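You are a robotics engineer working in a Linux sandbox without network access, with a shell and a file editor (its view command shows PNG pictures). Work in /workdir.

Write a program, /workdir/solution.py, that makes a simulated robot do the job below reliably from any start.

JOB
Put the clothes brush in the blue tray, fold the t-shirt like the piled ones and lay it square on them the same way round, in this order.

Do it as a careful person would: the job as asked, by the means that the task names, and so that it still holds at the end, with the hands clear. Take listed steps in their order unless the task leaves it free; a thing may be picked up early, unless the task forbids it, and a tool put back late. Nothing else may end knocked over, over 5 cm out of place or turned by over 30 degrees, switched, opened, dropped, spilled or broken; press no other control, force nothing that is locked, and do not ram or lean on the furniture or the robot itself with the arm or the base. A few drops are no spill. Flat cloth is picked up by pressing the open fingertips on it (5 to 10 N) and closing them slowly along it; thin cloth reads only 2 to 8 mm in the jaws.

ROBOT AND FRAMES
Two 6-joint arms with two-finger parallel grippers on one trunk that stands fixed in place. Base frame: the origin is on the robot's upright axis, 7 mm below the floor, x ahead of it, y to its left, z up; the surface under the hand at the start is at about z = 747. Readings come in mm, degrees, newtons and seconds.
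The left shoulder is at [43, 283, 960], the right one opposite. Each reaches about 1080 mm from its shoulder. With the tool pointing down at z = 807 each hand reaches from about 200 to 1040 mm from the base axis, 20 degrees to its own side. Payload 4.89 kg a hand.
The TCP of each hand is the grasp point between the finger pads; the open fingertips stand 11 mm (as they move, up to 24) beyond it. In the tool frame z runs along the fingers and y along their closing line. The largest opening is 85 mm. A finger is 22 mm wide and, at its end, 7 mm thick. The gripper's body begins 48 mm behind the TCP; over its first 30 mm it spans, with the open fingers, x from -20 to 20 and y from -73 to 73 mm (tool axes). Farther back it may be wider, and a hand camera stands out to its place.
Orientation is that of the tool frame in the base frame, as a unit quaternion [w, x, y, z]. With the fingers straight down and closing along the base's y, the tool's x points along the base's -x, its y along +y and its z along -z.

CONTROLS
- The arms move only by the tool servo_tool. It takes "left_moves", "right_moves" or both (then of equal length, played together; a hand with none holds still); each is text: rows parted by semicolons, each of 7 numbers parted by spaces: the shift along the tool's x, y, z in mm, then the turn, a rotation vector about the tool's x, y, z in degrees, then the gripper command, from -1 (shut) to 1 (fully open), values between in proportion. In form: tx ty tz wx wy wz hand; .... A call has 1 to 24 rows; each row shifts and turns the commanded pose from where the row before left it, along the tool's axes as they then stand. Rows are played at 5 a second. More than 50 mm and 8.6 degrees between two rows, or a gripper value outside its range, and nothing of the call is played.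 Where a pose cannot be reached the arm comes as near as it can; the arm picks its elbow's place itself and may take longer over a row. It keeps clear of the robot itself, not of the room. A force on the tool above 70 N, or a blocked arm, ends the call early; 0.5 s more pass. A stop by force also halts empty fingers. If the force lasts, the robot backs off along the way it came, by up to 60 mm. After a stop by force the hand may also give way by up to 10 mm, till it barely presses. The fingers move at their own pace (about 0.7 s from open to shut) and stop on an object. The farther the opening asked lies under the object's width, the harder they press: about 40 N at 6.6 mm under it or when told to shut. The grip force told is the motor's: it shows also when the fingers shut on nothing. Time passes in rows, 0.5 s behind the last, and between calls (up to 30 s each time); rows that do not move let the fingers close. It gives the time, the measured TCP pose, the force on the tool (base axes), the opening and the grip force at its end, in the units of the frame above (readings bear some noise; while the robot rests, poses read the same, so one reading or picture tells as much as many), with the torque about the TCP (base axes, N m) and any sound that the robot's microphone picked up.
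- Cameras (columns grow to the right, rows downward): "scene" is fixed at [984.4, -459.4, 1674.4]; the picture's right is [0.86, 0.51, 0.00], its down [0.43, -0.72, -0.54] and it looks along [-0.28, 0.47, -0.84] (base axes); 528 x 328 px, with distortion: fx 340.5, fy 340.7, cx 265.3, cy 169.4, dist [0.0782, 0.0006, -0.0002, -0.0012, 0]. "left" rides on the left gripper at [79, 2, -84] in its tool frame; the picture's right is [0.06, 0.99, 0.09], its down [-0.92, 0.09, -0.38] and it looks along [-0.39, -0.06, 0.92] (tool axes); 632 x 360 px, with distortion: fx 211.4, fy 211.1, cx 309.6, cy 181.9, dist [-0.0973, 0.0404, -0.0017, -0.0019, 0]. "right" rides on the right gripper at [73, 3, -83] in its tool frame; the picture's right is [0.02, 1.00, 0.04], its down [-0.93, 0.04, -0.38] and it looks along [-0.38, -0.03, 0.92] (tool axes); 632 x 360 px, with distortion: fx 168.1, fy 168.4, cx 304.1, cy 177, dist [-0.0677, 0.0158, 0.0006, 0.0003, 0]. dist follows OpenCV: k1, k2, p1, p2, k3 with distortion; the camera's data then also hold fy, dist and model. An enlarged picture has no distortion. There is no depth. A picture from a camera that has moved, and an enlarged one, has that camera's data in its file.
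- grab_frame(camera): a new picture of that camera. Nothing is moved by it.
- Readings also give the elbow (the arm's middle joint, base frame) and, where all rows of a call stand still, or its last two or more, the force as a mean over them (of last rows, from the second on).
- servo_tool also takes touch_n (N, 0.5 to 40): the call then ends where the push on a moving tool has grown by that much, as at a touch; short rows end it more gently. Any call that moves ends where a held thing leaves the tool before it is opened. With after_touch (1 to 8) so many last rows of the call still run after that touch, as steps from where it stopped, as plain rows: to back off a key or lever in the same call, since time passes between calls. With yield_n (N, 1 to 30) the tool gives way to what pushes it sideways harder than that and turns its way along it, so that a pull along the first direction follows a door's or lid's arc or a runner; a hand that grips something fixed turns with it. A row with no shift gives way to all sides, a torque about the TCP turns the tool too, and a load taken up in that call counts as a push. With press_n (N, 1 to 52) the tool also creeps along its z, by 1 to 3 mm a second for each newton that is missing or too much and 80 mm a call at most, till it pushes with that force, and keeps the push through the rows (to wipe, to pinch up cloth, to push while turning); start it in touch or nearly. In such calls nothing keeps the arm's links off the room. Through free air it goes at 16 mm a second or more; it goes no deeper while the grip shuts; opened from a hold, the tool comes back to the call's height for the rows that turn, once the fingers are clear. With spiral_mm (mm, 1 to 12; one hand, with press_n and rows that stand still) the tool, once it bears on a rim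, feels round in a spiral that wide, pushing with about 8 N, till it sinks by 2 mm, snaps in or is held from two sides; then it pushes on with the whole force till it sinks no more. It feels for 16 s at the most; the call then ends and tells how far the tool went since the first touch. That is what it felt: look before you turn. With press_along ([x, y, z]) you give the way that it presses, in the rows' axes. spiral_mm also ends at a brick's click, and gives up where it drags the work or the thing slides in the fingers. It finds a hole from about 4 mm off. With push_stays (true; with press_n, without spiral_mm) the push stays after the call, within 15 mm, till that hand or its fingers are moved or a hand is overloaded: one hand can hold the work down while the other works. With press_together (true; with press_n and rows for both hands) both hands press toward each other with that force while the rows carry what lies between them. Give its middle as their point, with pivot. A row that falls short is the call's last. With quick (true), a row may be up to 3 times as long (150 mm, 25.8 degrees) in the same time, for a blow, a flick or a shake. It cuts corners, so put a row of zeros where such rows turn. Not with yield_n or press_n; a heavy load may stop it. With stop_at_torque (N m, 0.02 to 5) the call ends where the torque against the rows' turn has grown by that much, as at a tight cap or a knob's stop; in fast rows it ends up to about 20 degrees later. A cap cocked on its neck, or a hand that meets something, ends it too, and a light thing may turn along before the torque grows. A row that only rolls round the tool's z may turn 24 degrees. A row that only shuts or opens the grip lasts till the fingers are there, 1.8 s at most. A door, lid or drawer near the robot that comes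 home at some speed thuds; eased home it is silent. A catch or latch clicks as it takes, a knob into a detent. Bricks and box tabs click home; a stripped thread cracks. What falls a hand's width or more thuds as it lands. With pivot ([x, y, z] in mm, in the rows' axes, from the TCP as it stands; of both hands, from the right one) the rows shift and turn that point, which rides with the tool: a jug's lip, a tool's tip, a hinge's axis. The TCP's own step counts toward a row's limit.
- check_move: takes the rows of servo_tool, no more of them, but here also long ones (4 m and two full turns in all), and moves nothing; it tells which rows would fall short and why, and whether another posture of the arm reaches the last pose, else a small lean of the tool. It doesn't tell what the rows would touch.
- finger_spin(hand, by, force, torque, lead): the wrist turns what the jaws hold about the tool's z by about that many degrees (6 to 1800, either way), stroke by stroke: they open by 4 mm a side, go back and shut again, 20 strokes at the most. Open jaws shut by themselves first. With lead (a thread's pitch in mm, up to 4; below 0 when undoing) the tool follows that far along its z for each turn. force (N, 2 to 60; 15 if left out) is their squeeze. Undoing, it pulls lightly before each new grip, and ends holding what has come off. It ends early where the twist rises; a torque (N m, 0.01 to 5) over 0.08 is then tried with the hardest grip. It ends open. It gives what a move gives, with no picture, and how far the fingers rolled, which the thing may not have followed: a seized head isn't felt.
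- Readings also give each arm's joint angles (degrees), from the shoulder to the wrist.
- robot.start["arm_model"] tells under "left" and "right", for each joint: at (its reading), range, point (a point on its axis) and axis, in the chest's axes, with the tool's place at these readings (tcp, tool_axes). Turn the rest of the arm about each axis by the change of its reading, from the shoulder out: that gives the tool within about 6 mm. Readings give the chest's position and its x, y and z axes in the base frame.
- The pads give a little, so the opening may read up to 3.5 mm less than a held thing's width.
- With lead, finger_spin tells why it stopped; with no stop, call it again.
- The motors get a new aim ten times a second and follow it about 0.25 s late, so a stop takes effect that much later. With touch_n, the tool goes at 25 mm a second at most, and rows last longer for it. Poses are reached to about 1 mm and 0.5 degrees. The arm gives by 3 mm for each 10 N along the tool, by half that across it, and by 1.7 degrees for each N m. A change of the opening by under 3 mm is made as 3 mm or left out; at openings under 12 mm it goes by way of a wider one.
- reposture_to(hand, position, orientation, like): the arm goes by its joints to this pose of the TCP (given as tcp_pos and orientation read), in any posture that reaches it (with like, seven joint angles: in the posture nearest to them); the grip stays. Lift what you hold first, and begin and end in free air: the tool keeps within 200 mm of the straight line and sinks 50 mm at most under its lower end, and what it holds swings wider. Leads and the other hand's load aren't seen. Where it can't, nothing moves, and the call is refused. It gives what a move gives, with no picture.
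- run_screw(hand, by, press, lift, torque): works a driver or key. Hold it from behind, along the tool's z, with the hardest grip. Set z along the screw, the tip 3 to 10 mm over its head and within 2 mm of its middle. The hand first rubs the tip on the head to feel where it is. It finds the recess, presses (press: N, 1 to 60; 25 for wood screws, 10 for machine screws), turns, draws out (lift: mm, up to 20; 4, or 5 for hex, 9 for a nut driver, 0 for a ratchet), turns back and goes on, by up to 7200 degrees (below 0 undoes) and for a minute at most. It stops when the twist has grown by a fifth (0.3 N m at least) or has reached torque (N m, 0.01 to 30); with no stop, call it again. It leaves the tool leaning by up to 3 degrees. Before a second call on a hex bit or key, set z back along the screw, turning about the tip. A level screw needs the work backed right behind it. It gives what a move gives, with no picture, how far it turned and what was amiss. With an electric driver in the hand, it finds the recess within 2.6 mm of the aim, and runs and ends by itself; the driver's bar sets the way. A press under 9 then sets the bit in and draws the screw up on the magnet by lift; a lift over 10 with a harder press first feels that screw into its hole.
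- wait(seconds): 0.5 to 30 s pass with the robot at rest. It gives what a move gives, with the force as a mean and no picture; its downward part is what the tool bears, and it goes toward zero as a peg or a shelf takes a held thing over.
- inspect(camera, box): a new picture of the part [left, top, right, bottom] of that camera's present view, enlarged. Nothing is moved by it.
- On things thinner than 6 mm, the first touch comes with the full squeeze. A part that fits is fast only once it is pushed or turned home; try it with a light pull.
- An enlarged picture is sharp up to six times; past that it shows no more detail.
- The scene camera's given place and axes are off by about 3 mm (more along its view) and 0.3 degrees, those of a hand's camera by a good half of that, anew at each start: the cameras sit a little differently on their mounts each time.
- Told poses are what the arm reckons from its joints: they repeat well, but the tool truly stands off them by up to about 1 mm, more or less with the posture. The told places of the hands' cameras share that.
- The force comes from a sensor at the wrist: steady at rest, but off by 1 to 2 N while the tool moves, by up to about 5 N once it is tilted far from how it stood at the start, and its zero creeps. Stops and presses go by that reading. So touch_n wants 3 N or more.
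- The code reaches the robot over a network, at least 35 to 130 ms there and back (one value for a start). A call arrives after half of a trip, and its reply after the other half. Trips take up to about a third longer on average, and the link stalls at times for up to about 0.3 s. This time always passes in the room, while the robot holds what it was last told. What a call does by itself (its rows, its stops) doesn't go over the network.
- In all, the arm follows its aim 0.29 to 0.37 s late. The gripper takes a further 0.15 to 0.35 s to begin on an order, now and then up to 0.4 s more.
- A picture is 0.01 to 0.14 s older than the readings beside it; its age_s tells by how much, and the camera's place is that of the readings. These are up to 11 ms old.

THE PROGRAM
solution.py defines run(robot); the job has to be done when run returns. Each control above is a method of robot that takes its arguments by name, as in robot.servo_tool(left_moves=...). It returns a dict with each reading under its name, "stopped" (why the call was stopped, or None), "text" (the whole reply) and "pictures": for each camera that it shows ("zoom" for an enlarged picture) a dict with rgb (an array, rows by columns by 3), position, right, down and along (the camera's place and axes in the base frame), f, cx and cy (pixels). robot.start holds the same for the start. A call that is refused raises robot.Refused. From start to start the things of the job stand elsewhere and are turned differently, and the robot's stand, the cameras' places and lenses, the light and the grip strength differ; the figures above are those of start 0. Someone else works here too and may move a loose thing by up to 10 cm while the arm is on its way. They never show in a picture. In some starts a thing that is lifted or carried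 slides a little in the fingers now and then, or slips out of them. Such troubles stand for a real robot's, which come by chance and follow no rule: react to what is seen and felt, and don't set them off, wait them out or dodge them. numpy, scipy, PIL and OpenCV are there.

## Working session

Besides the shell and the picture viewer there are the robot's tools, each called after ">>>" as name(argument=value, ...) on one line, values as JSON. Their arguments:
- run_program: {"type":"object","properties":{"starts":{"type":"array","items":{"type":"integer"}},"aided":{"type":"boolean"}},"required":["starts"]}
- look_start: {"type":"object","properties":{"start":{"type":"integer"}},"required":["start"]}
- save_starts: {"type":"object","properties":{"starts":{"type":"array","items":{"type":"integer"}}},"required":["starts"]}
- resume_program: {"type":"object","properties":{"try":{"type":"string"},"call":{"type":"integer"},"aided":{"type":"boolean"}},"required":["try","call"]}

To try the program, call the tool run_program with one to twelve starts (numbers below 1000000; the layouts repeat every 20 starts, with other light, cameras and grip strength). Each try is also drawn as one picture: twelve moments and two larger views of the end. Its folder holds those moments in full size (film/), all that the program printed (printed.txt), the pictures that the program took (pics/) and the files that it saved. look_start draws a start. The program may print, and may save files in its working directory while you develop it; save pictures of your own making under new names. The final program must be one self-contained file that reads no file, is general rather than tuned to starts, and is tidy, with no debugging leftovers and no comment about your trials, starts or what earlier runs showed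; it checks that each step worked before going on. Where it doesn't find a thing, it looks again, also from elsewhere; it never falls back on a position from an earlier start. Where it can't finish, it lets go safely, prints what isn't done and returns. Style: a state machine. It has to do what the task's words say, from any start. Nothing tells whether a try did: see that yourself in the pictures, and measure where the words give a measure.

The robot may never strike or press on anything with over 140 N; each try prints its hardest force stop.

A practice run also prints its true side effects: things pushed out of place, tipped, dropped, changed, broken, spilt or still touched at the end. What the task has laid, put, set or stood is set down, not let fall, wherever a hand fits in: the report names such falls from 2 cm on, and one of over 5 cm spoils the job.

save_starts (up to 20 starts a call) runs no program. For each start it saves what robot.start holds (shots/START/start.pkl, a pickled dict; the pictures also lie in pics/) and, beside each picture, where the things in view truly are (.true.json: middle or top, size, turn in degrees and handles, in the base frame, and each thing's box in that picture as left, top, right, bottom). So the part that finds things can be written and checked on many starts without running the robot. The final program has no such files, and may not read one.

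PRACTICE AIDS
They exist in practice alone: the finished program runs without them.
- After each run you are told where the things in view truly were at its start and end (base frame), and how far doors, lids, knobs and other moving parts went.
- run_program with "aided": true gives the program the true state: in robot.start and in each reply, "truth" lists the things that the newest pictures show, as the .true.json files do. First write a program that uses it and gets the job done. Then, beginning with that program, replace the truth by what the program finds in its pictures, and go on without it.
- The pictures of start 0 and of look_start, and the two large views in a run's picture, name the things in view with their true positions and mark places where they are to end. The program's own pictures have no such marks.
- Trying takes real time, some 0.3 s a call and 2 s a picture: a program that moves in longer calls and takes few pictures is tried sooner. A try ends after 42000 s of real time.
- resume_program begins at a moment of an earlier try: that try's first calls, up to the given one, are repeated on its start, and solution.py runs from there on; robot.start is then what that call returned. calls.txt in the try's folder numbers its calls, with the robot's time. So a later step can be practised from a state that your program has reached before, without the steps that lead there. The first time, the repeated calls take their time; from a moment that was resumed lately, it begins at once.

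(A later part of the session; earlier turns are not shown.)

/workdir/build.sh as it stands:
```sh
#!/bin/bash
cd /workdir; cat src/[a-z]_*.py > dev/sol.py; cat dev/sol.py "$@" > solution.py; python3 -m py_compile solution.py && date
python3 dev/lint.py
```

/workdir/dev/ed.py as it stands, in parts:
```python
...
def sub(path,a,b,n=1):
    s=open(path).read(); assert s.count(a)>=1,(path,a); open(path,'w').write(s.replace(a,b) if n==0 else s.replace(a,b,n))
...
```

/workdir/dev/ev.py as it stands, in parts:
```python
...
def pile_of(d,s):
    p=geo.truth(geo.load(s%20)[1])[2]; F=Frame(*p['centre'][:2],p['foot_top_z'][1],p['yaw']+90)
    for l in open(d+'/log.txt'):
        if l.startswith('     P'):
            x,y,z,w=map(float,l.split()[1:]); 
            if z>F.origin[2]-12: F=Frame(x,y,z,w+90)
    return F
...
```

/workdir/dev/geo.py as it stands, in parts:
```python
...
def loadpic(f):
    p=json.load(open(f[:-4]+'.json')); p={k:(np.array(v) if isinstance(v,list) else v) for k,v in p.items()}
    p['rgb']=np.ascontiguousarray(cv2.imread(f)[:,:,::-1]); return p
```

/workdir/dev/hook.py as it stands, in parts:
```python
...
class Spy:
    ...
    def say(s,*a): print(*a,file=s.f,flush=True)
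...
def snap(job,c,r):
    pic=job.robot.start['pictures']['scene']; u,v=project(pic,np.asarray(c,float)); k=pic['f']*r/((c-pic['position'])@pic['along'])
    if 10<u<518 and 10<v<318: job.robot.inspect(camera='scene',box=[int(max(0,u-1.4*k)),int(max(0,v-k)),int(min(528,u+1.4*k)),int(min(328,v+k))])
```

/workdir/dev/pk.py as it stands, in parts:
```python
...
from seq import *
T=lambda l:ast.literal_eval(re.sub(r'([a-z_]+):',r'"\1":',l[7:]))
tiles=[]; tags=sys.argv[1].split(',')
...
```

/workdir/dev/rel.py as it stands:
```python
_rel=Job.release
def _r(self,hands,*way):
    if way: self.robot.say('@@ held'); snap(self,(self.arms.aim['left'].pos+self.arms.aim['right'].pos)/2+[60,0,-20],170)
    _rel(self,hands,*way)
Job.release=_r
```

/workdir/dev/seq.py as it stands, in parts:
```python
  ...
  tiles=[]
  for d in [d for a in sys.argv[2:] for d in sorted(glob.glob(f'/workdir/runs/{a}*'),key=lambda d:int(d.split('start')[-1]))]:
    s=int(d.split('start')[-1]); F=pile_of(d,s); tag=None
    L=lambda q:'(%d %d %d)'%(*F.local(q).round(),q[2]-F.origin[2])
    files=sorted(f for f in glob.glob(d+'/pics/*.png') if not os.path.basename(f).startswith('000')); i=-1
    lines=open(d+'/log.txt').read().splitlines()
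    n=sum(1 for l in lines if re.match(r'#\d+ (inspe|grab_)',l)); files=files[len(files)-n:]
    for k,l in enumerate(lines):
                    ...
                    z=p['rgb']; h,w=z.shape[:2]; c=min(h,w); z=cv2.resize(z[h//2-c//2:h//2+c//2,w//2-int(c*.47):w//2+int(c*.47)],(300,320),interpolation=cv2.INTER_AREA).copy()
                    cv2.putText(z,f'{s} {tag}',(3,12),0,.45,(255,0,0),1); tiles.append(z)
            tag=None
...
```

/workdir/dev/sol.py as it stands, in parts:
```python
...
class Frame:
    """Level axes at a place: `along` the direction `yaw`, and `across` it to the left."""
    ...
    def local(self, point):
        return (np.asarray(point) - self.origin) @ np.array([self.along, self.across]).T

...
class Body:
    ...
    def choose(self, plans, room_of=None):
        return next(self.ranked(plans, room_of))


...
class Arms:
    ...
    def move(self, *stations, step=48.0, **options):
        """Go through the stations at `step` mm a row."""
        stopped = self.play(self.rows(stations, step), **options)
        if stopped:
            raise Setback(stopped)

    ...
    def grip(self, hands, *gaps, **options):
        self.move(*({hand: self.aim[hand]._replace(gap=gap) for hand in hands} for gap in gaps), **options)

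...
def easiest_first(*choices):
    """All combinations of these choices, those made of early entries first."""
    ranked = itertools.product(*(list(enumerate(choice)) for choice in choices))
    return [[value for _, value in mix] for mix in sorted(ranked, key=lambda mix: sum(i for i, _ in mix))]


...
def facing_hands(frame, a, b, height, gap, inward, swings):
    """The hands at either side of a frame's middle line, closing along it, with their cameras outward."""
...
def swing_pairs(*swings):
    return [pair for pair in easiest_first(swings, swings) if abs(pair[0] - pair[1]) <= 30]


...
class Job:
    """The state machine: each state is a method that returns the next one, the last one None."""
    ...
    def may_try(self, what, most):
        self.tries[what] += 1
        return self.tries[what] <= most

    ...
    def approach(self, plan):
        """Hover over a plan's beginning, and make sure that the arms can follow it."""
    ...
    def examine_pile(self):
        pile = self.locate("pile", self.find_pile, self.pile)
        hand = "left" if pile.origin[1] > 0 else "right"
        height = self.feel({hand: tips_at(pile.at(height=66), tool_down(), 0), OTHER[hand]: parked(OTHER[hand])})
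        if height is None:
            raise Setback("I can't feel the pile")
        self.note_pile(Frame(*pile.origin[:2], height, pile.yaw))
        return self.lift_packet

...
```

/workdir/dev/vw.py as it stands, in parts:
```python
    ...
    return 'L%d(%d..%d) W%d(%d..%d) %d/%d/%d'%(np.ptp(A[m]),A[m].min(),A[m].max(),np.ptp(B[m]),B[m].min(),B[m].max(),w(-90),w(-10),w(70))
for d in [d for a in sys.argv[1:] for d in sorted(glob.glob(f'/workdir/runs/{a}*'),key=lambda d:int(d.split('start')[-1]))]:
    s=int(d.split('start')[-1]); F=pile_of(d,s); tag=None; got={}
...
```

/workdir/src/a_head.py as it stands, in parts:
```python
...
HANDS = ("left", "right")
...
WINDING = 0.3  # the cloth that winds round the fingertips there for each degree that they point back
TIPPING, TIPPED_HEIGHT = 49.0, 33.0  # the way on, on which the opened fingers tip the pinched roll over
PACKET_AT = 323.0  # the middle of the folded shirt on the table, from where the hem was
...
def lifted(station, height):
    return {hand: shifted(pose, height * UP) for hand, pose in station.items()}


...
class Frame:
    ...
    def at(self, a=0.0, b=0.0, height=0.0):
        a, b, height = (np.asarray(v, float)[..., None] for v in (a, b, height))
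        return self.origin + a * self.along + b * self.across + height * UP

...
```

View /workdir/dev/sheet.png

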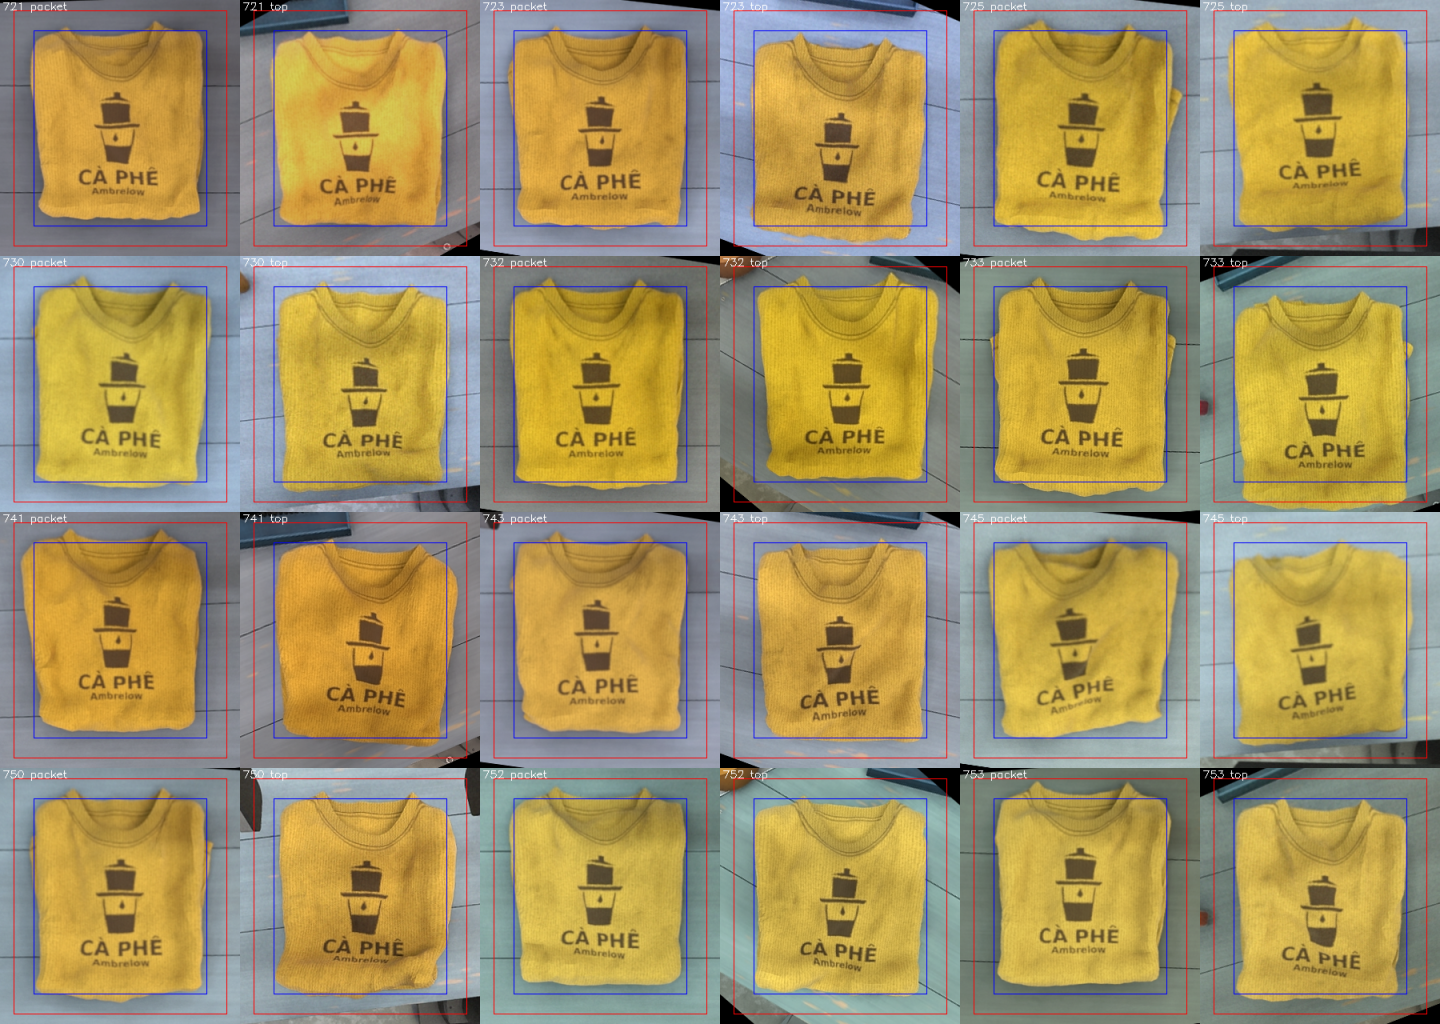

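```bash
cd /workdir/dev && cat > sv.py <<'E'
from seq import *
tiles=[]
for name in sys.argv[1:]:
    d='/workdir/runs/'+name; s=int(d.split('start')[-1]); tag=None; got=[]
    files=sorted(f for f in glob.glob(d+'/pics/*.png') if not os.path.basename(f).startswith('000')); i=-1; st=''
    for l in open(d+'/log.txt'):
        if l.startswith('=='): st=l.split()[1]
        if l.startswith('@@'): tag=l.split()[1]
        if re.match(r'#\d+ (inspe|grab_)',l):
            i+=1
            if tag in('hang','held','over','after'): got.append((tag,files[i]))
            elif st=='lift_packet' and "'left'" in l: got.append(('left',files[i]))
            tag=None
    for tag,f in got[:6]:
        z=geo.loadpic(f)['rgb']; h,w=z.shape[:2]; c=min(h,w); z=cv2.resize(z[h//2-c//2:h//2+c//2,w//2-int(c*.5):w//2+int(c*.5)],(300,300),interpolation=cv2.INTER_AREA).copy()
        cv2.putText(z,f'{s} {tag}',(3,12),0,.45,(255,0,0),1); tiles.append(z)
cv2.imwrite('sheet.png',np.vstack([np.hstack(tiles[i:i+6]) for i in range(0,len(tiles),6)])[:,:,::-1])
E
python3 sv.py 041_start750 041_start733 041_start725 041_start743
```

```text
(no output)
```

View /workdir/dev/sheet.png

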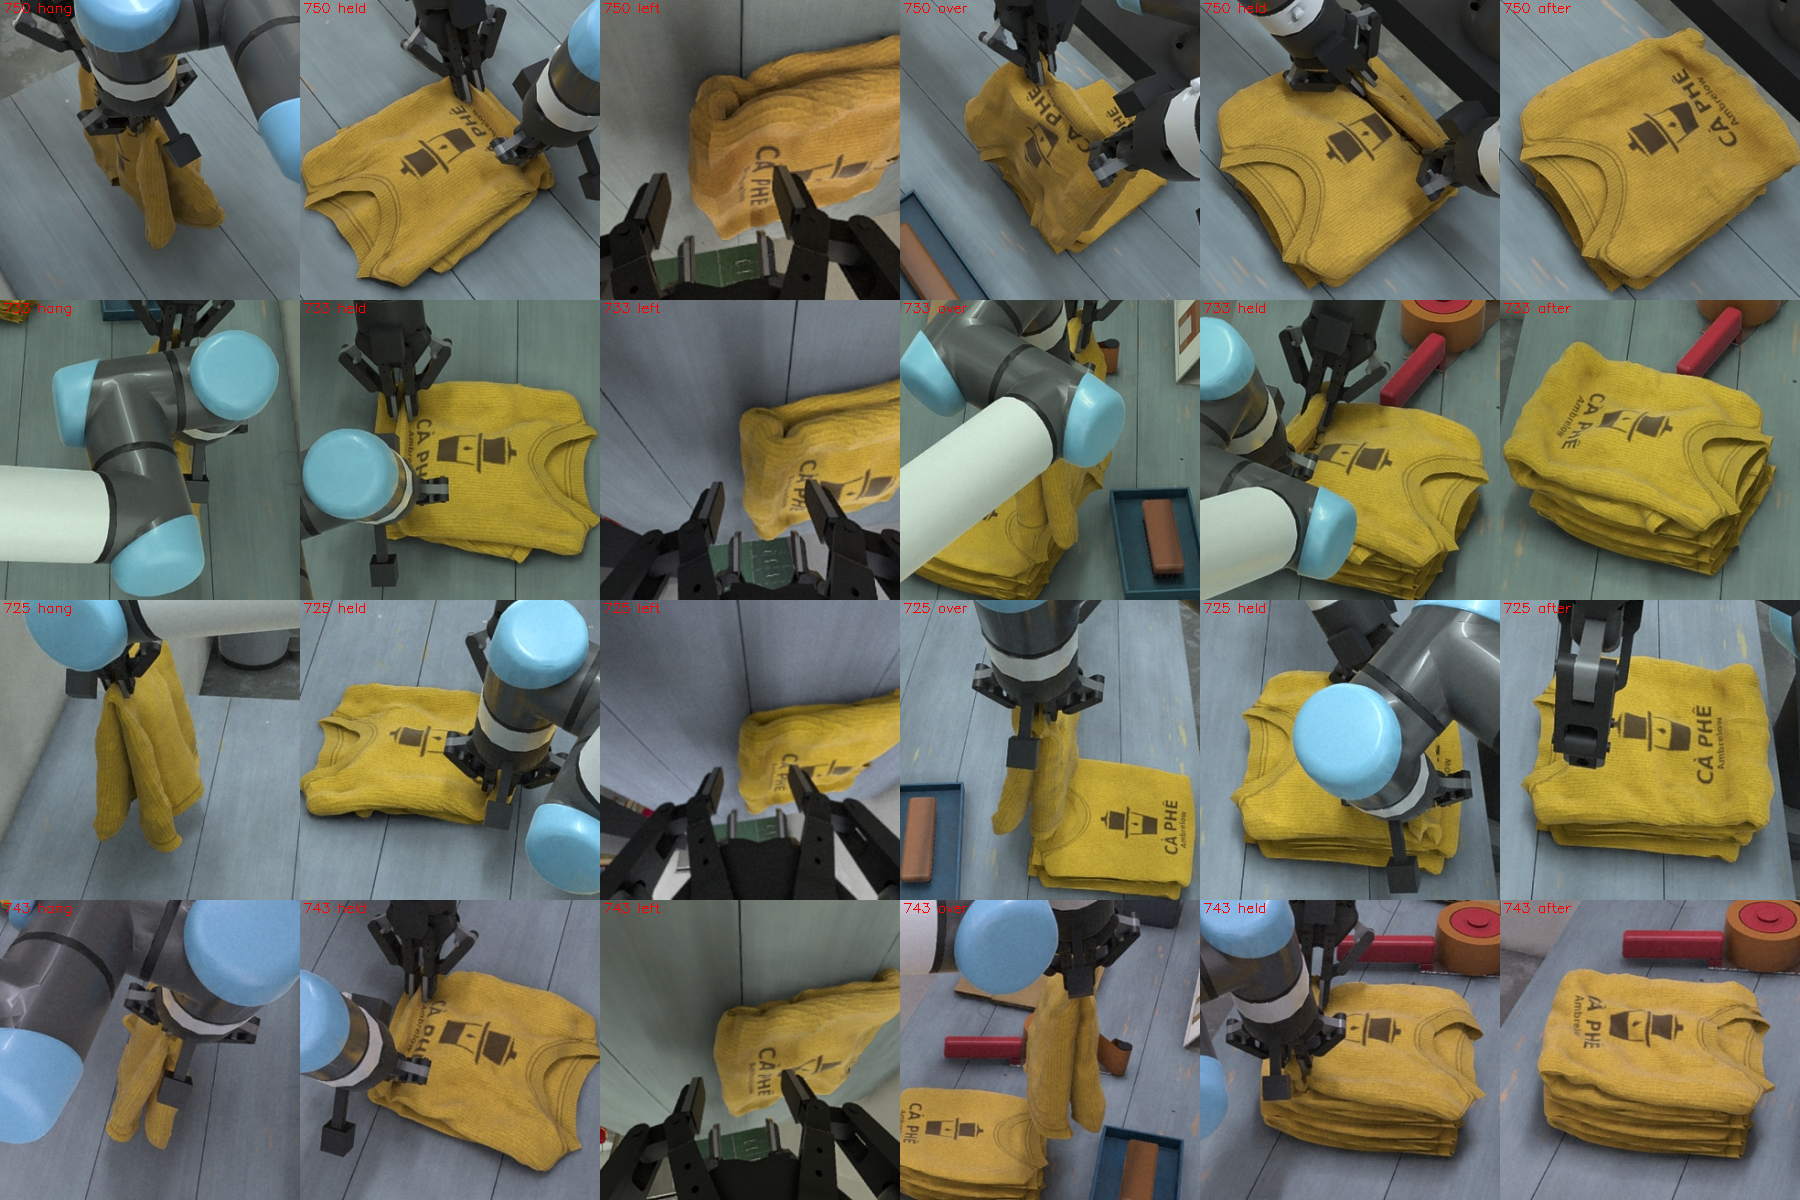

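```bash
cd /workdir && grep -l -i "iron\|press_fold\|press_flat\|flatten\|def press\|smooth" runs/*/solution.py | sed 's/_start.*//' | sort | uniq -c; grep -h -i "def .*\(iron\|press\|flatten\|smooth\)" runs/*/solution.py | sort | uniq -c; ls dev | tr '\n' ' '; cd dev; python3 pk.py top 034 035 036 037 | sed -E 's/ hem\([^)]*\)\([^)]*\)//g; s/ w[0-9]+ g[0-9,]+//g; s/ b-?[0-9]+\.\.-?[0-9]+//g; s/ neck\([^)]*\)//g' | awk '{print $1,$4,$5,$8,$9,$(NF-1),$NF}' | column -c 200
```

```text
ba.py c1.py c2.py c3.py ck.py data e1.py e10.py e11.py e2.py e3.py e4.py e5.py e6.py e7.py e8.py e9.py ed.py ev.py ex.py extra.py fin.py final_039.py fl.py full.py geo.py hd.py hook.py lint.py m_left_0.png m_left_1.png m_left_2.png m_left_3.png m_right_0.png m_right_1.png m_right_2.png m_right_3.png m_scene_0.png m_scene_1.png m_scene_2.png m_scene_3.png mkres.py mont.py o1.png o1.py o2.py o2_0.png o2_1.png pk.py rel.py rl.py s1.png seq.py sheet.png sheet.py sheet2.png sol.py sp.py sq.py src_038 src_039 src_direct st.py sv.py t1.py t10.py t11.py t12.py t13.py t14.py t15.py t16.py t17.py t18.py t19.py t2.py t20.py t3.png t3.py t4.py t5.py t6.py t7.py t8.py t9.py tp.py trk.py v1.py var.py vw.py wd.py xlib.py yw.py bash: column: command not found
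Traceback (most recent call last):
  File "/workdir/dev/pk.py", line 7, in <module>
    s=int(d.split('start')[-1]); F=pile_of(d,s); tag=None; got={}
                                   ~~~~~~~^^^^^
  File "/workdir/dev/ev.py", line 12, in pile_of
    for l in open(d+'/log.txt'):
             ~~~~^^^^^^^^^^^^^^
FileNotFoundError: [Errno 2] No such file or directory: '/workdir/runs/035_start519/log.txt'
```

```bash
cd /workdir/dev && python3 - <<'E'
from ed import *
sub('src/a_head.py','TIPPING, TIPPED_HEIGHT = 49.0, 33.0','TIPPING, TIPPED_HEIGHT = 47.0, 42.0')
E
cat > var.py <<'E'
def plan_press(body,frame,a,b):
    def plans():
        for swings,inward in itertools.product(swing_pairs(0,-10,-20,-30,-40),easiest_first((10,22,0),(15,26,35))):
            yield [facing_hands(frame,a,b,h,14,inward,swings) for h in (30,14)]
    return body.choose(plans())
def press(job,frame,a,bs):
    for k,b in enumerate(bs):
        plan=plan_press(job.body,frame,a,b)
        if k: job.arms.move(lifted(plan[0],30),step=25)
        else: job.approach(plan)
        job.arms.move(plan[1],step=8)
        job.arms.grip(HANDS,*[14]*6,press_n=20)
        job.arms.move(lifted(plan[0],40),step=15)
        job.robot.say('@@ pressed'); snap(job,frame.at(-40,0,20),170)
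_ep=Job.examine_packet
def examine_packet(self):
    nxt=_ep(self)
    if self.may_try('press',1):
        press(self,self.packet,-100,(82,52)); return self.examine_packet
    return nxt
Job.examine_packet=examine_packet
_cp=Job.check_pile
def check_pile(self):
    nxt=_cp(self)
    if self.may_try('press2',1):
        self.resume=self.check_pile
        press(self,self.pile,-102,(80,52)); return self.check_pile
    return nxt
Job.check_pile=check_pile
PEEK=False
E
cd .. && ./build.sh dev/hook.py dev/full.py dev/rel.py dev/var.py
```

```text
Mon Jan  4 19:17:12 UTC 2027
```

>>> run_program(starts=[763,765,770,771,773,785,790,793,805,810,813,830], aided=true)

```text
start 763: the program ran to its end; ended at 261 s after 157 calls; force stops 0; side effects: none; picture: runs/042_start763/film.png
truly, at the start (base frame, mm): clothes brush middle [592.0, -329.0, 759.0], turned 4.0 degrees; blue tray top [745.0, 353.0, 745.0], turned -80.0 degrees; yellow t-shirt middle [635.0, -106.0, 744.0], its own corners (two of the hem, then the upper outer ends) [[357.0, 38.0, 743.0], [401.0, -322.0, 744.0], [739.0, -219.0, 772.0], [732.0, 174.0, 743.0]], the middle of its top edge [858.0, -86.0, 743.0], 98% lying open; folded yellow t-shirt middle [501.0, 292.0, 793.0], turned -71.0 degrees; blue tray middle [745.0, 353.0, 753.0], turned -80.0 degrees; folded yellow t-shirt middle [507.0, 293.0, 772.0], turned -70.0 degrees; folded yellow t-shirt middle [511.0, 300.0, 751.0], turned -72.0 degrees
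truly, at the end (base frame, mm): clothes brush middle [750.0, 352.0, 764.0], turned -80.0 degrees; blue tray top [745.0, 353.0, 745.0], turned -80.0 degrees; yellow t-shirt middle [485.0, 281.0, 819.0], its own corners (two of the hem, then the upper outer ends) [[572.0, 335.0, 807.0], [583.0, 262.0, 807.0], [517.0, 271.0, 810.0], [526.0, 287.0, 816.0]], the middle of its top edge [598.0, 318.0, 805.0], 26% lying open; red tape gun middle [495.0, 601.0, 770.0], turned 27.0 degrees
truly, parts that move: brown carton back wall turns from 90 (shut) to 0 (open) degrees: 178 at the start, 178 to 178 on the way, 178 at the end; brown carton back top flap turns from 90 (shut) to 0 (open) degrees: 0 at the start, 0 to 0 on the way, 0 at the end; brown carton back bottom flap turns from 90 (shut) to 0 (open) degrees: 0 at the start, 0 to 0 on the way, 0 at the end
check_pile: stopped in row 4 (right hand): the held thing left the tool; the commanded pose is now the measured one
real 2662

start 765: the program ran to its end; ended at 234 s after 157 calls; force stops 0; side effects: none; picture: runs/042_start765/film.png
truly, at the start (base frame, mm): clothes brush middle [475.0, -207.0, 767.0], turned 19.0 degrees; blue tray top [632.0, 501.0, 754.0], turned -77.0 degrees; yellow t-shirt middle [518.0, 45.0, 752.0], its own corners (two of the hem, then the upper outer ends) [[245.0, 201.0, 751.0], [281.0, -162.0, 752.0], [679.0, -208.0, 751.0], [625.0, 324.0, 757.0]], the middle of its top edge [692.0, 52.0, 771.0], 99% lying open; blue tray middle [632.0, 501.0, 761.0], turned -77.0 degrees; folded yellow t-shirt middle [345.0, 429.0, 801.0], turned -89.0 degrees; folded yellow t-shirt middle [348.0, 420.0, 780.0], turned -88.0 degrees; folded yellow t-shirt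 middle [353.0, 425.0, 760.0], turned -90.0 degrees
truly, at the end (base frame, mm): clothes brush middle [633.0, 501.0, 772.0], turned -77.0 degrees; blue tray top [632.0, 501.0, 754.0], turned -77.0 degrees; yellow t-shirt middle [335.0, 429.0, 824.0], its own corners (two of the hem, then the upper outer ends) [[432.0, 464.0, 813.0], [437.0, 403.0, 817.0], [390.0, 409.0, 817.0], [380.0, 418.0, 817.0]], the middle of its top edge [452.0, 442.0, 813.0], 26% lying open
truly, parts that move: brown carton right wall turns from 90 (shut) to 0 (open) degrees: 2 at the start, 2 to 2 on the way, 2 at the end; brown carton right bottom flap turns from 90 (shut) to 0 (open) degrees: -0 at the start, -0 to -0 on the way, -0 at the end; brown carton back wall turns from 90 (shut) to 0 (open) degrees: 178 at the start, 178 to 178 on the way, 178 at the end; brown carton back top flap turns from 90 (shut) to 0 (open) degrees: 0 at the start, 0 to 0 on the way, 0 at the end; brown carton back bottom flap turns from 90 (shut) to 0 (open) degrees: 0 at the start, 0 to 0 on the way, 0 at the end
check_pile: the arms have no free way there
real 2352

start 770: the program ran to its end; ended at 242 s after 155 calls; force stops 0; side effects: none; picture: runs/042_start770/film.png
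truly, at the start (base frame, mm): clothes brush middle [428.0, -295.0, 756.0], turned -27.0 degrees; blue tray top [668.0, 399.0, 743.0], turned -90.0 degrees; yellow t-shirt middle [508.0, -15.0, 742.0], its own corners (two of the hem, then the upper outer ends) [[241.0, 154.0, 740.0], [258.0, -210.0, 741.0], [641.0, -236.0, 756.0], [625.0, 262.0, 741.0]], the middle of its top edge [729.0, -10.0, 740.0], 100% lying open; blue tray middle [668.0, 399.0, 751.0], turned -90.0 degrees; folded yellow t-shirt middle [360.0, 420.0, 791.0], turned -94.0 degrees; folded yellow t-shirt middle [362.0, 409.0, 770.0], turned -93.0 degrees; folded yellow t-shirt middle [368.0, 412.0, 749.0], turned -96.0 degrees
truly, at the end (base frame, mm): clothes brush middle [671.0, 400.0, 761.0], turned 89.0 degrees; blue tray top [668.0, 399.0, 743.0], turned -90.0 degrees; yellow t-shirt middle [347.0, 426.0, 812.0], its own corners (two of the hem, then the upper outer ends) [[454.0, 466.0, 804.0], [446.0, 394.0, 806.0], [398.0, 421.0, 807.0], [404.0, 433.0, 812.0]], the middle of its top edge [472.0, 397.0, 803.0], 29% lying open; red tape gun middle [459.0, 720.0, 768.0], turned -42.0 degrees
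truly, parts that move: brown carton back wall turns from 90 (shut) to 0 (open) degrees: 178 at the start, 178 to 178 on the way, 178 at the end; brown carton back bottom flap turns from 90 (shut) to 0 (open) degrees: 0 at the start, 0 to 0 on the way, 0 at the end
real 2371

start 771: the program ran to its end; ended at 279 s after 173 calls; force stops 0; side effects: none; picture: runs/042_start771/film.png
truly, at the start (base frame, mm): clothes brush middle [367.0, -206.0, 754.0], turned -9.0 degrees; blue tray top [692.0, 428.0, 741.0], turned -95.0 degrees; yellow t-shirt middle [529.0, 21.0, 739.0], its own corners (two of the hem, then the upper outer ends) [[269.0, 203.0, 738.0], [408.0, -15.0, 751.0], [650.0, -257.0, 739.0], [656.0, 291.0, 739.0]], the middle of its top edge [750.0, 16.0, 738.0], 100% lying open; blue tray middle [692.0, 428.0, 749.0], turned -95.0 degrees; folded yellow t-shirt middle [421.0, 418.0, 789.0], turned -115.0 degrees; folded yellow t-shirt middle [420.0, 412.0, 768.0], turned -114.0 degrees; folded yellow t-shirt middle [428.0, 417.0, 747.0], turned -117.0 degrees
truly, at the end (base frame, mm): clothes brush middle [693.0, 430.0, 759.0], turned 85.0 degrees; blue tray top [692.0, 428.0, 741.0], turned -95.0 degrees; yellow t-shirt middle [404.0, 422.0, 813.0], its own corners (two of the hem, then the upper outer ends) [[507.0, 402.0, 804.0], [465.0, 335.0, 809.0], [421.0, 357.0, 808.0], [449.0, 401.0, 804.0]], the middle of its top edge [515.0, 353.0, 800.0], 28% lying open; red tape gun middle [448.0, 707.0, 766.0], turned 11.0 degrees
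real 2788

start 773: the program ran to its end; ended at 258 s after 159 calls; force stops 0; side effects: none; picture: runs/042_start773/film.png
truly, at the start (base frame, mm): clothes brush middle [335.0, -276.0, 766.0], turned 7.0 degrees; blue tray top [706.0, 414.0, 753.0], turned -88.0 degrees; yellow t-shirt middle [505.0, -19.0, 752.0], its own corners (two of the hem, then the upper outer ends) [[264.0, 180.0, 751.0], [236.0, -183.0, 751.0], [537.0, -154.0, 772.0], [658.0, 238.0, 751.0]], the middle of its top edge [728.0, -45.0, 751.0], 99% lying open; folded yellow t-shirt middle [449.0, 433.0, 801.0], turned -112.0 degrees; blue tray middle [706.0, 414.0, 761.0], turned -88.0 degrees; folded yellow t-shirt middle [448.0, 420.0, 780.0], turned -110.0 degrees; folded yellow t-shirt middle [455.0, 426.0, 759.0], turned -113.0 degrees
truly, at the end (base frame, mm): clothes brush middle [707.0, 414.0, 771.0], turned 92.0 degrees; blue tray top [706.0, 414.0, 753.0], turned -88.0 degrees; yellow t-shirt middle [432.0, 437.0, 823.0], its own corners (two of the hem, then the upper outer ends) [[547.0, 450.0, 816.0], [510.0, 348.0, 817.0], [469.0, 411.0, 816.0], [482.0, 441.0, 816.0]], the middle of its top edge [548.0, 385.0, 813.0], 29% lying open
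truly, parts that move: brown carton back top flap turns from 90 (shut) to 0 (open) degrees: 0 at the start, 0 to 0 on the way, 0 at the end; brown carton back wall turns from 90 (shut) to 0 (open) degrees: 178 at the start, 178 to 178 on the way, 178 at the end; brown carton back bottom flap turns from 90 (shut) to 0 (open) degrees: 0 at the start, 0 to 0 on the way, 0 at the end; brown carton right wall turns from 90 (shut) to 0 (open) degrees: 2 at the start, 2 to 2 on the way, 2 at the end
check_pile: stopped in row 4 (right hand): the held thing left the tool; the commanded pose is now the measured one
real 2549

start 785: the program ran to its end; ended at 242 s after 157 calls; force stops 0; side effects: none; picture: runs/042_start785/film.png
truly, at the start (base frame, mm): clothes brush middle [475.0, -207.0, 767.0], turned 19.0 degrees; blue tray top [632.0, 501.0, 754.0], turned -77.0 degrees; yellow t-shirt middle [518.0, 45.0, 752.0], its own corners (two of the hem, then the upper outer ends) [[245.0, 201.0, 751.0], [281.0, -162.0, 752.0], [679.0, -208.0, 751.0], [625.0, 324.0, 757.0]], the middle of its top edge [692.0, 52.0, 771.0], 99% lying open; blue tray middle [632.0, 501.0, 761.0], turned -77.0 degrees; folded yellow t-shirt middle [345.0, 429.0, 801.0], turned -89.0 degrees; folded yellow t-shirt middle [348.0, 420.0, 780.0], turned -88.0 degrees; folded yellow t-shirt middle [353.0, 425.0, 760.0], turned -90.0 degrees
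truly, at the end (base frame, mm): clothes brush middle [635.0, 499.0, 772.0], turned -77.0 degrees; blue tray top [632.0, 501.0, 754.0], turned -77.0 degrees; yellow t-shirt middle [343.0, 426.0, 824.0], its own corners (two of the hem, then the upper outer ends) [[444.0, 468.0, 814.0], [424.0, 375.0, 815.0], [396.0, 415.0, 816.0], [385.0, 448.0, 816.0]], the middle of its top edge [471.0, 433.0, 804.0], 28% lying open
truly, parts that move: brown carton back wall turns from 90 (shut) to 0 (open) degrees: 178 at the start, 178 to 178 on the way, 178 at the end; brown carton back top flap turns from 90 (shut) to 0 (open) degrees: 0 at the start, 0 to 0 on the way, 0 at the end; brown carton back bottom flap turns from 90 (shut) to 0 (open) degrees: 0 at the start, 0 to 0 on the way, 0 at the end
check_pile: the arms have no free way there
real 2269

start 790: the program ran to its end; ended at 250 s after 155 calls; force stops 0; side effects: none; picture: runs/042_start790/film.png
truly, at the start (base frame, mm): clothes brush middle [428.0, -295.0, 756.0], turned -27.0 degrees; blue tray top [668.0, 399.0, 743.0], turned -90.0 degrees; yellow t-shirt middle [508.0, -15.0, 742.0], its own corners (two of the hem, then the upper outer ends) [[241.0, 154.0, 740.0], [258.0, -210.0, 741.0], [641.0, -236.0, 756.0], [625.0, 262.0, 741.0]], the middle of its top edge [729.0, -10.0, 740.0], 100% lying open; blue tray middle [668.0, 399.0, 751.0], turned -90.0 degrees; folded yellow t-shirt middle [360.0, 420.0, 791.0], turned -94.0 degrees; folded yellow t-shirt middle [362.0, 409.0, 770.0], turned -93.0 degrees; folded yellow t-shirt middle [368.0, 412.0, 749.0], turned -96.0 degrees
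truly, at the end (base frame, mm): clothes brush middle [669.0, 395.0, 761.0], turned 89.0 degrees; blue tray top [668.0, 399.0, 743.0], turned -90.0 degrees; yellow t-shirt middle [347.0, 422.0, 814.0], its own corners (two of the hem, then the upper outer ends) [[449.0, 431.0, 806.0], [434.0, 376.0, 812.0], [390.0, 407.0, 806.0], [392.0, 423.0, 805.0]], the middle of its top edge [470.0, 414.0, 803.0], 27% lying open; red tape gun middle [459.0, 720.0, 768.0], turned -42.0 degrees
truly, parts that move: brown carton back top flap turns from 90 (shut) to 0 (open) degrees: 0 at the start, 0 to 0 on the way, 0 at the end; brown carton back wall turns from 90 (shut) to 0 (open) degrees: 178 at the start, 178 to 178 on the way, 178 at the end; brown carton back bottom flap turns from 90 (shut) to 0 (open) degrees: 0 at the start, 0 to 0 on the way, 0 at the end
real 2591

start 793: the program ran to its end; ended at 262 s after 164 calls; force stops 0; side effects: none; picture: runs/042_start793/film.png
truly, at the start (base frame, mm): clothes brush middle [335.0, -276.0, 766.0], turned 7.0 degrees; blue tray top [706.0, 414.0, 753.0], turned -88.0 degrees; yellow t-shirt middle [505.0, -19.0, 752.0], its own corners (two of the hem, then the upper outer ends) [[264.0, 180.0, 751.0], [236.0, -183.0, 751.0], [537.0, -154.0, 772.0], [658.0, 238.0, 751.0]], the middle of its top edge [728.0, -45.0, 751.0], 99% lying open; blue tray middle [706.0, 414.0, 761.0], turned -88.0 degrees; folded yellow t-shirt middle [449.0, 433.0, 801.0], turned -112.0 degrees; folded yellow t-shirt middle [448.0, 420.0, 780.0], turned -110.0 degrees; folded yellow t-shirt middle [455.0, 426.0, 759.0], turned -113.0 degrees
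truly, at the end (base frame, mm): clothes brush middle [708.0, 416.0, 771.0], turned 91.0 degrees; blue tray top [706.0, 414.0, 753.0], turned -88.0 degrees; yellow t-shirt middle [428.0, 436.0, 824.0], its own corners (two of the hem, then the upper outer ends) [[531.0, 424.0, 821.0], [505.0, 348.0, 815.0], [473.0, 412.0, 816.0], [479.0, 434.0, 817.0]], the middle of its top edge [546.0, 383.0, 813.0], 29% lying open
truly, parts that move: brown carton back top flap turns from 90 (shut) to 0 (open) degrees: 0 at the start, 0 to 0 on the way, 0 at the end; brown carton back wall turns from 90 (shut) to 0 (open) degrees: 178 at the start, 178 to 178 on the way, 178 at the end; brown carton back bottom flap turns from 90 (shut) to 0 (open) degrees: 0 at the start, 0 to 0 on the way, 0 at the end; brown carton right wall turns from 90 (shut) to 0 (open) degrees: 2 at the start, 2 to 2 on the way, 2 at the end
real 2704

start 805: the program ran to its end; ended at 239 s after 157 calls; force stops 0; side effects: none; picture: runs/042_start805/film.png
truly, at the start (base frame, mm): clothes brush middle [475.0, -207.0, 767.0], turned 19.0 degrees; blue tray top [632.0, 500.0, 754.0], turned -77.0 degrees; yellow t-shirt middle [518.0, 45.0, 752.0], its own corners (two of the hem, then the upper outer ends) [[245.0, 201.0, 751.0], [281.0, -162.0, 752.0], [679.0, -208.0, 751.0], [625.0, 324.0, 757.0]], the middle of its top edge [692.0, 52.0, 771.0], 99% lying open; blue tray middle [632.0, 500.0, 761.0], turned -77.0 degrees; folded yellow t-shirt middle [345.0, 429.0, 801.0], turned -89.0 degrees; folded yellow t-shirt middle [348.0, 420.0, 780.0], turned -88.0 degrees; folded yellow t-shirt middle [353.0, 425.0, 760.0], turned -90.0 degrees
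truly, at the end (base frame, mm): clothes brush middle [633.0, 502.0, 772.0], turned -77.0 degrees; blue tray top [632.0, 500.0, 754.0], turned -77.0 degrees; yellow t-shirt middle [352.0, 430.0, 825.0], its own corners (two of the hem, then the upper outer ends) [[454.0, 480.0, 814.0], [449.0, 377.0, 827.0], [395.0, 441.0, 816.0], [392.0, 460.0, 816.0]], the middle of its top edge [473.0, 435.0, 803.0], 27% lying open
truly, parts that move: brown carton back wall turns from 90 (shut) to 0 (open) degrees: 178 at the start, 178 to 178 on the way, 178 at the end; brown carton back bottom flap turns from 90 (shut) to 0 (open) degrees: 0 at the start, 0 to 0 on the way, 0 at the end
check_pile: the arms have no free way there
real 2374

start 810: the program ran to its end; ended at 252 s after 155 calls; force stops 0; side effects: none; picture: runs/042_start810/film.png
truly, at the start (base frame, mm): clothes brush middle [428.0, -295.0, 756.0], turned -27.0 degrees; blue tray top [668.0, 399.0, 743.0], turned -90.0 degrees; yellow t-shirt middle [508.0, -15.0, 742.0], its own corners (two of the hem, then the upper outer ends) [[241.0, 154.0, 740.0], [258.0, -210.0, 741.0], [641.0, -236.0, 756.0], [625.0, 262.0, 741.0]], the middle of its top edge [729.0, -10.0, 740.0], 100% lying open; folded yellow t-shirt middle [360.0, 420.0, 791.0], turned -94.0 degrees; blue tray middle [668.0, 399.0, 751.0], turned -90.0 degrees; folded yellow t-shirt middle [362.0, 409.0, 770.0], turned -93.0 degrees; folded yellow t-shirt middle [368.0, 412.0, 749.0], turned -96.0 degrees
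truly, at the end (base frame, mm): clothes brush middle [670.0, 396.0, 761.0], turned 89.0 degrees; blue tray top [668.0, 399.0, 743.0], turned -90.0 degrees; yellow t-shirt middle [347.0, 423.0, 813.0], its own corners (two of the hem, then the upper outer ends) [[458.0, 458.0, 805.0], [460.0, 354.0, 806.0], [389.0, 417.0, 806.0], [388.0, 433.0, 806.0]], the middle of its top edge [469.0, 408.0, 803.0], 28% lying open; red tape gun middle [459.0, 720.0, 768.0], turned -42.0 degrees
truly, parts that move: brown carton back wall turns from 90 (shut) to 0 (open) degrees: 178 at the start, 178 to 178 on the way, 178 at the end; brown carton back bottom flap turns from 90 (shut) to 0 (open) degrees: 0 at the start, 0 to 0 on the way, 0 at the end
real 2604

start 813: the program ran to its end; ended at 249 s after 159 calls; force stops 0; side effects: none; picture: runs/042_start813/film.png
truly, at the start (base frame, mm): clothes brush middle [336.0, -276.0, 766.0], turned 7.0 degrees; blue tray top [705.0, 414.0, 753.0], turned -88.0 degrees; yellow t-shirt middle [505.0, -19.0, 752.0], its own corners (two of the hem, then the upper outer ends) [[264.0, 180.0, 751.0], [236.0, -183.0, 751.0], [537.0, -154.0, 772.0], [658.0, 238.0, 751.0]], the middle of its top edge [728.0, -44.0, 751.0], 99% lying open; folded yellow t-shirt middle [448.0, 434.0, 801.0], turned -112.0 degrees; folded yellow t-shirt middle [448.0, 420.0, 780.0], turned -110.0 degrees; folded yellow t-shirt middle [455.0, 426.0, 759.0], turned -113.0 degrees; blue tray middle [705.0, 414.0, 761.0], turned -88.0 degrees
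truly, at the end (base frame, mm): clothes brush middle [709.0, 418.0, 771.0], turned 92.0 degrees; blue tray top [705.0, 414.0, 753.0], turned -88.0 degrees; yellow t-shirt middle [429.0, 444.0, 824.0], its own corners (two of the hem, then the upper outer ends) [[534.0, 462.0, 815.0], [513.0, 368.0, 816.0], [467.0, 438.0, 819.0], [486.0, 430.0, 816.0]], the middle of its top edge [542.0, 383.0, 813.0], 30% lying open
truly, parts that move: brown carton right wall turns from 90 (shut) to 0 (open) degrees: 2 at the start, 2 to 2 on the way, 2 at the end; brown carton right bottom flap turns from 90 (shut) to 0 (open) degrees: -0 at the start, -0 to -0 on the way, -0 at the end; brown carton back top flap turns from 90 (shut) to 0 (open) degrees: 0 at the start, 0 to 0 on the way, 0 at the end; brown carton back wall turns from 90 (shut) to 0 (open) degrees: 178 at the start, 178 to 178 on the way, 178 at the end; brown carton back bottom flap turns from 90 (shut) to 0 (open) degrees: 0 at the start, 0 to 0 on the way, 0 at the end
check_pile: stopped in row 5 (left hand): the held thing left the tool; the commanded pose is now the measured one
real 2593

start 830: the program ran to its end; ended at 246 s after 156 calls; force stops 0; side effects: none; picture: runs/042_start830/film.png
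truly, at the start (base frame, mm): clothes brush middle [428.0, -295.0, 756.0], turned -27.0 degrees; blue tray top [668.0, 399.0, 743.0], turned -90.0 degrees; yellow t-shirt middle [508.0, -15.0, 742.0], its own corners (two of the hem, then the upper outer ends) [[241.0, 154.0, 740.0], [258.0, -210.0, 741.0], [641.0, -236.0, 756.0], [625.0, 262.0, 741.0]], the middle of its top edge [729.0, -10.0, 740.0], 100% lying open; blue tray middle [668.0, 399.0, 751.0], turned -90.0 degrees; folded yellow t-shirt middle [360.0, 420.0, 791.0], turned -94.0 degrees; folded yellow t-shirt middle [362.0, 409.0, 770.0], turned -93.0 degrees; folded yellow t-shirt middle [368.0, 412.0, 749.0], turned -96.0 degrees
truly, at the end (base frame, mm): clothes brush middle [672.0, 401.0, 761.0], turned 89.0 degrees; blue tray top [668.0, 399.0, 743.0], turned -90.0 degrees; yellow t-shirt middle [356.0, 418.0, 813.0], its own corners (two of the hem, then the upper outer ends) [[455.0, 443.0, 817.0], [451.0, 363.0, 810.0], [405.0, 401.0, 806.0], [417.0, 429.0, 805.0]], the middle of its top edge [480.0, 388.0, 800.0], 28% lying open; red tape gun middle [459.0, 720.0, 768.0], turned -42.0 degrees
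truly, parts that move: brown carton back wall turns from 90 (shut) to 0 (open) degrees: 178 at the start, 178 to 178 on the way, 178 at the end; brown carton back bottom flap turns from 90 (shut) to 0 (open) degrees: 0 at the start, 0 to 0 on the way, 0 at the end
real 2433
```

```bash
cd /workdir/dev && cat > hd.py <<'E'
from seq import *
T=lambda l:ast.literal_eval(re.sub(r'([a-z_]+):',r'"\1":',l[7:]))
for d in [d for a in sys.argv[1:] for d in sorted(glob.glob(f'/workdir/runs/{a}*'))]:
    s=int(d.split('start')[-1]); F=pile_of(d,s); tag=None; seq=[]
    for l in open(d+'/log.txt'):
        if l.startswith('@@'):
            tag=l.split()[1]
            if tag=='packet' and not any(t=='packet' for t,_ in seq): K=Frame(*map(float,l.split()[2:]))
        if l.startswith('     T') and tag: seq.append((tag,T(l))); tag=None
    G=K; o=str(s)
    for tag,t in seq:
        if tag=='over': G=F; o+=' ||'
        if tag=='held': o+=' held n%d'%G.local(t['neck'])[0]
        if tag=='pressed': o+=' >%d'%(t['top_z']-G.origin[2])
        if tag in('packet','top'): o+=' [n%d f%d z%d]'%(G.local(t['neck'])[0],G.local(np.array(t['corners']))[:,0].min(),t['top_z']-G.origin[2])
    print(o)
E
python3 hd.py 042; python3 vw.py 042 | cut -c20-; python3 pk.py top,after 042 >/dev/null; python3 -c "
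import cv2; i=cv2.imread('sheet.png'); cv2.imwrite('sheet.png',cv2.resize(i,None,fx=.8,fy=.8,interpolation=cv2.INTER_AREA))"; grep "press_n': 20" ../runs/042_start763/log.txt | cut -c1-220
```

```text
763 held n124 [n129 f-92 z45] >45 >45 [n128 f-99 z45] || held n115 [n116 f-109 z45] [n99 f-122 z45]
765 held n127 [n127 f-91 z39] >33 >34 [n126 f-101 z34] || held n107 [n107 f-115 z42] [n107 f-115 z42]
770 held n129 [n123 f-102 z40] >35 >35 [n123 f-110 z35] || held n126 [n124 f-104 z38] >32 >32 [n115 f-125 z32]
771 held n130 [n122 f-116 z45] >40 >40 [n122 f-122 z40] || held n136 [n134 f-102 z44] >36 >37 [n120 f-127 z37] [n120 f-127 z38]
773 held n128 [n115 f-117 z47] >37 >38 [n115 f-127 z38] || held n124 [n120 f-115 z41] [n109 f-132 z35]
785 held n127 [n127 f-106 z45] >36 >36 [n126 f-108 z36] || held n126 [n126 f-104 z54] [n126 f-104 z54]
790 held n125 [n125 f-98 z44] >39 >39 [n125 f-104 z39] || held n119 [n121 f-102 z48] >39 >39 [n112 f-119 z39]
793 held n132 [n119 f-115 z51] >36 >36 [n118 f-120 z36] || held n129 [n120 f-113 z45] >37 >37 [n110 f-129 z37]
805 held n132 [n119 f-121 z42] >36 >36 [n118 f-126 z36] || held n129 [n128 f-99 z43] [n128 f-99 z43]
810 held n130 [n116 f-110 z50] >39 >39 [n114 f-117 z39] || held n122 [n122 f-106 z43] >35 >35 [n110 f-123 z35]
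813 held n127 [n126 f-108 z49] >40 >38 [n125 f-119 z38] || held n123 [n117 f-111 z46] [n104 f-135 z35]
830 held n125 [n121 f-106 z39] >33 >34 [n121 f-114 z34] || held n125 [n125 f-103 z43] >33 >33 [n121 f-126 z33]
4 | pk L245(-108..137) W217(-102..115) 184/202/218 | top L235(-126..109) W211(-114..97) 192/205/209
 | pk L238(-105..133) W214(-108..106) 180/197/214 | top L237(-122..115) W208(-100..108) 192/205/201
 | pk L251(-118..133) W230(-116..114) 178/208/227 | top L258(-133..125) W231(-112..119) 184/209/228
 | pk L263(-130..133) W218(-116..102) 191/202/213 | top L264(-133..131) W218(-118..100) 190/202/212
 | pk L258(-131..127) W222(-112..110) 196/209/220 | top L253(-133..120) W230(-120..110) 193/217/229
 | pk L262(-125..137) W221(-111..110) 187/207/219 | top L244(-114..130) W217(-111..106) 193/203/217
 | pk L252(-115..137) W219(-113..106) 195/199/219 | top L248(-129..119) W214(-111..103) 193/201/213
 | pk L262(-139..123) W220(-113..107) 194/204/216 | top L260(-141..119) W219(-120..99) 193/209/216
 | pk L266(-133..133) W221(-114..107) 182/202/217 | top L247(-111..136) W220(-110..110) 185/202/218
 | pk L251(-126..125) W220(-112..108) 188/208/218 | top L253(-132..121) W219(-113..106) 189/203/217
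 | pk L255(-124..131) W234(-108..126) 191/213/234 | top L252(-136..116) W234(-112..122) 196/220/234
 | pk L251(-123..128) W225(-111..114) 182/205/225 | top L254(-128..126) W222(-119..103) 180/202/220
#100 servo {'press_n': 20} real=1591 t=164.6 | l [612.5,-39.3,771.7] F[-2.0,2.8,18.7] g14.8/1.4 | r [635.3,-207.0,773.5] F[0.9,-4.5,17.4] g14.0/0.1 
#105 servo {'press_n': 20} real=1730 t=172.7 | l [615.2,-68.8,772.9] F[1.2,2.2,18.5] g6.4/5.1 | r [631.8,-181.2,774.8] F[-0.6,-5.6,16.8] g14.0/0.7 
#149 servo {'press_n': 20} real=2631 t=250.0 | l [377.3,331.7,831.9] F[-8.0,-1.8,14.3] g16.8/7.5 | r [434.3,177.0,833.1] F[-6.8,-3.9,16.3] g15.6/5.6 
```

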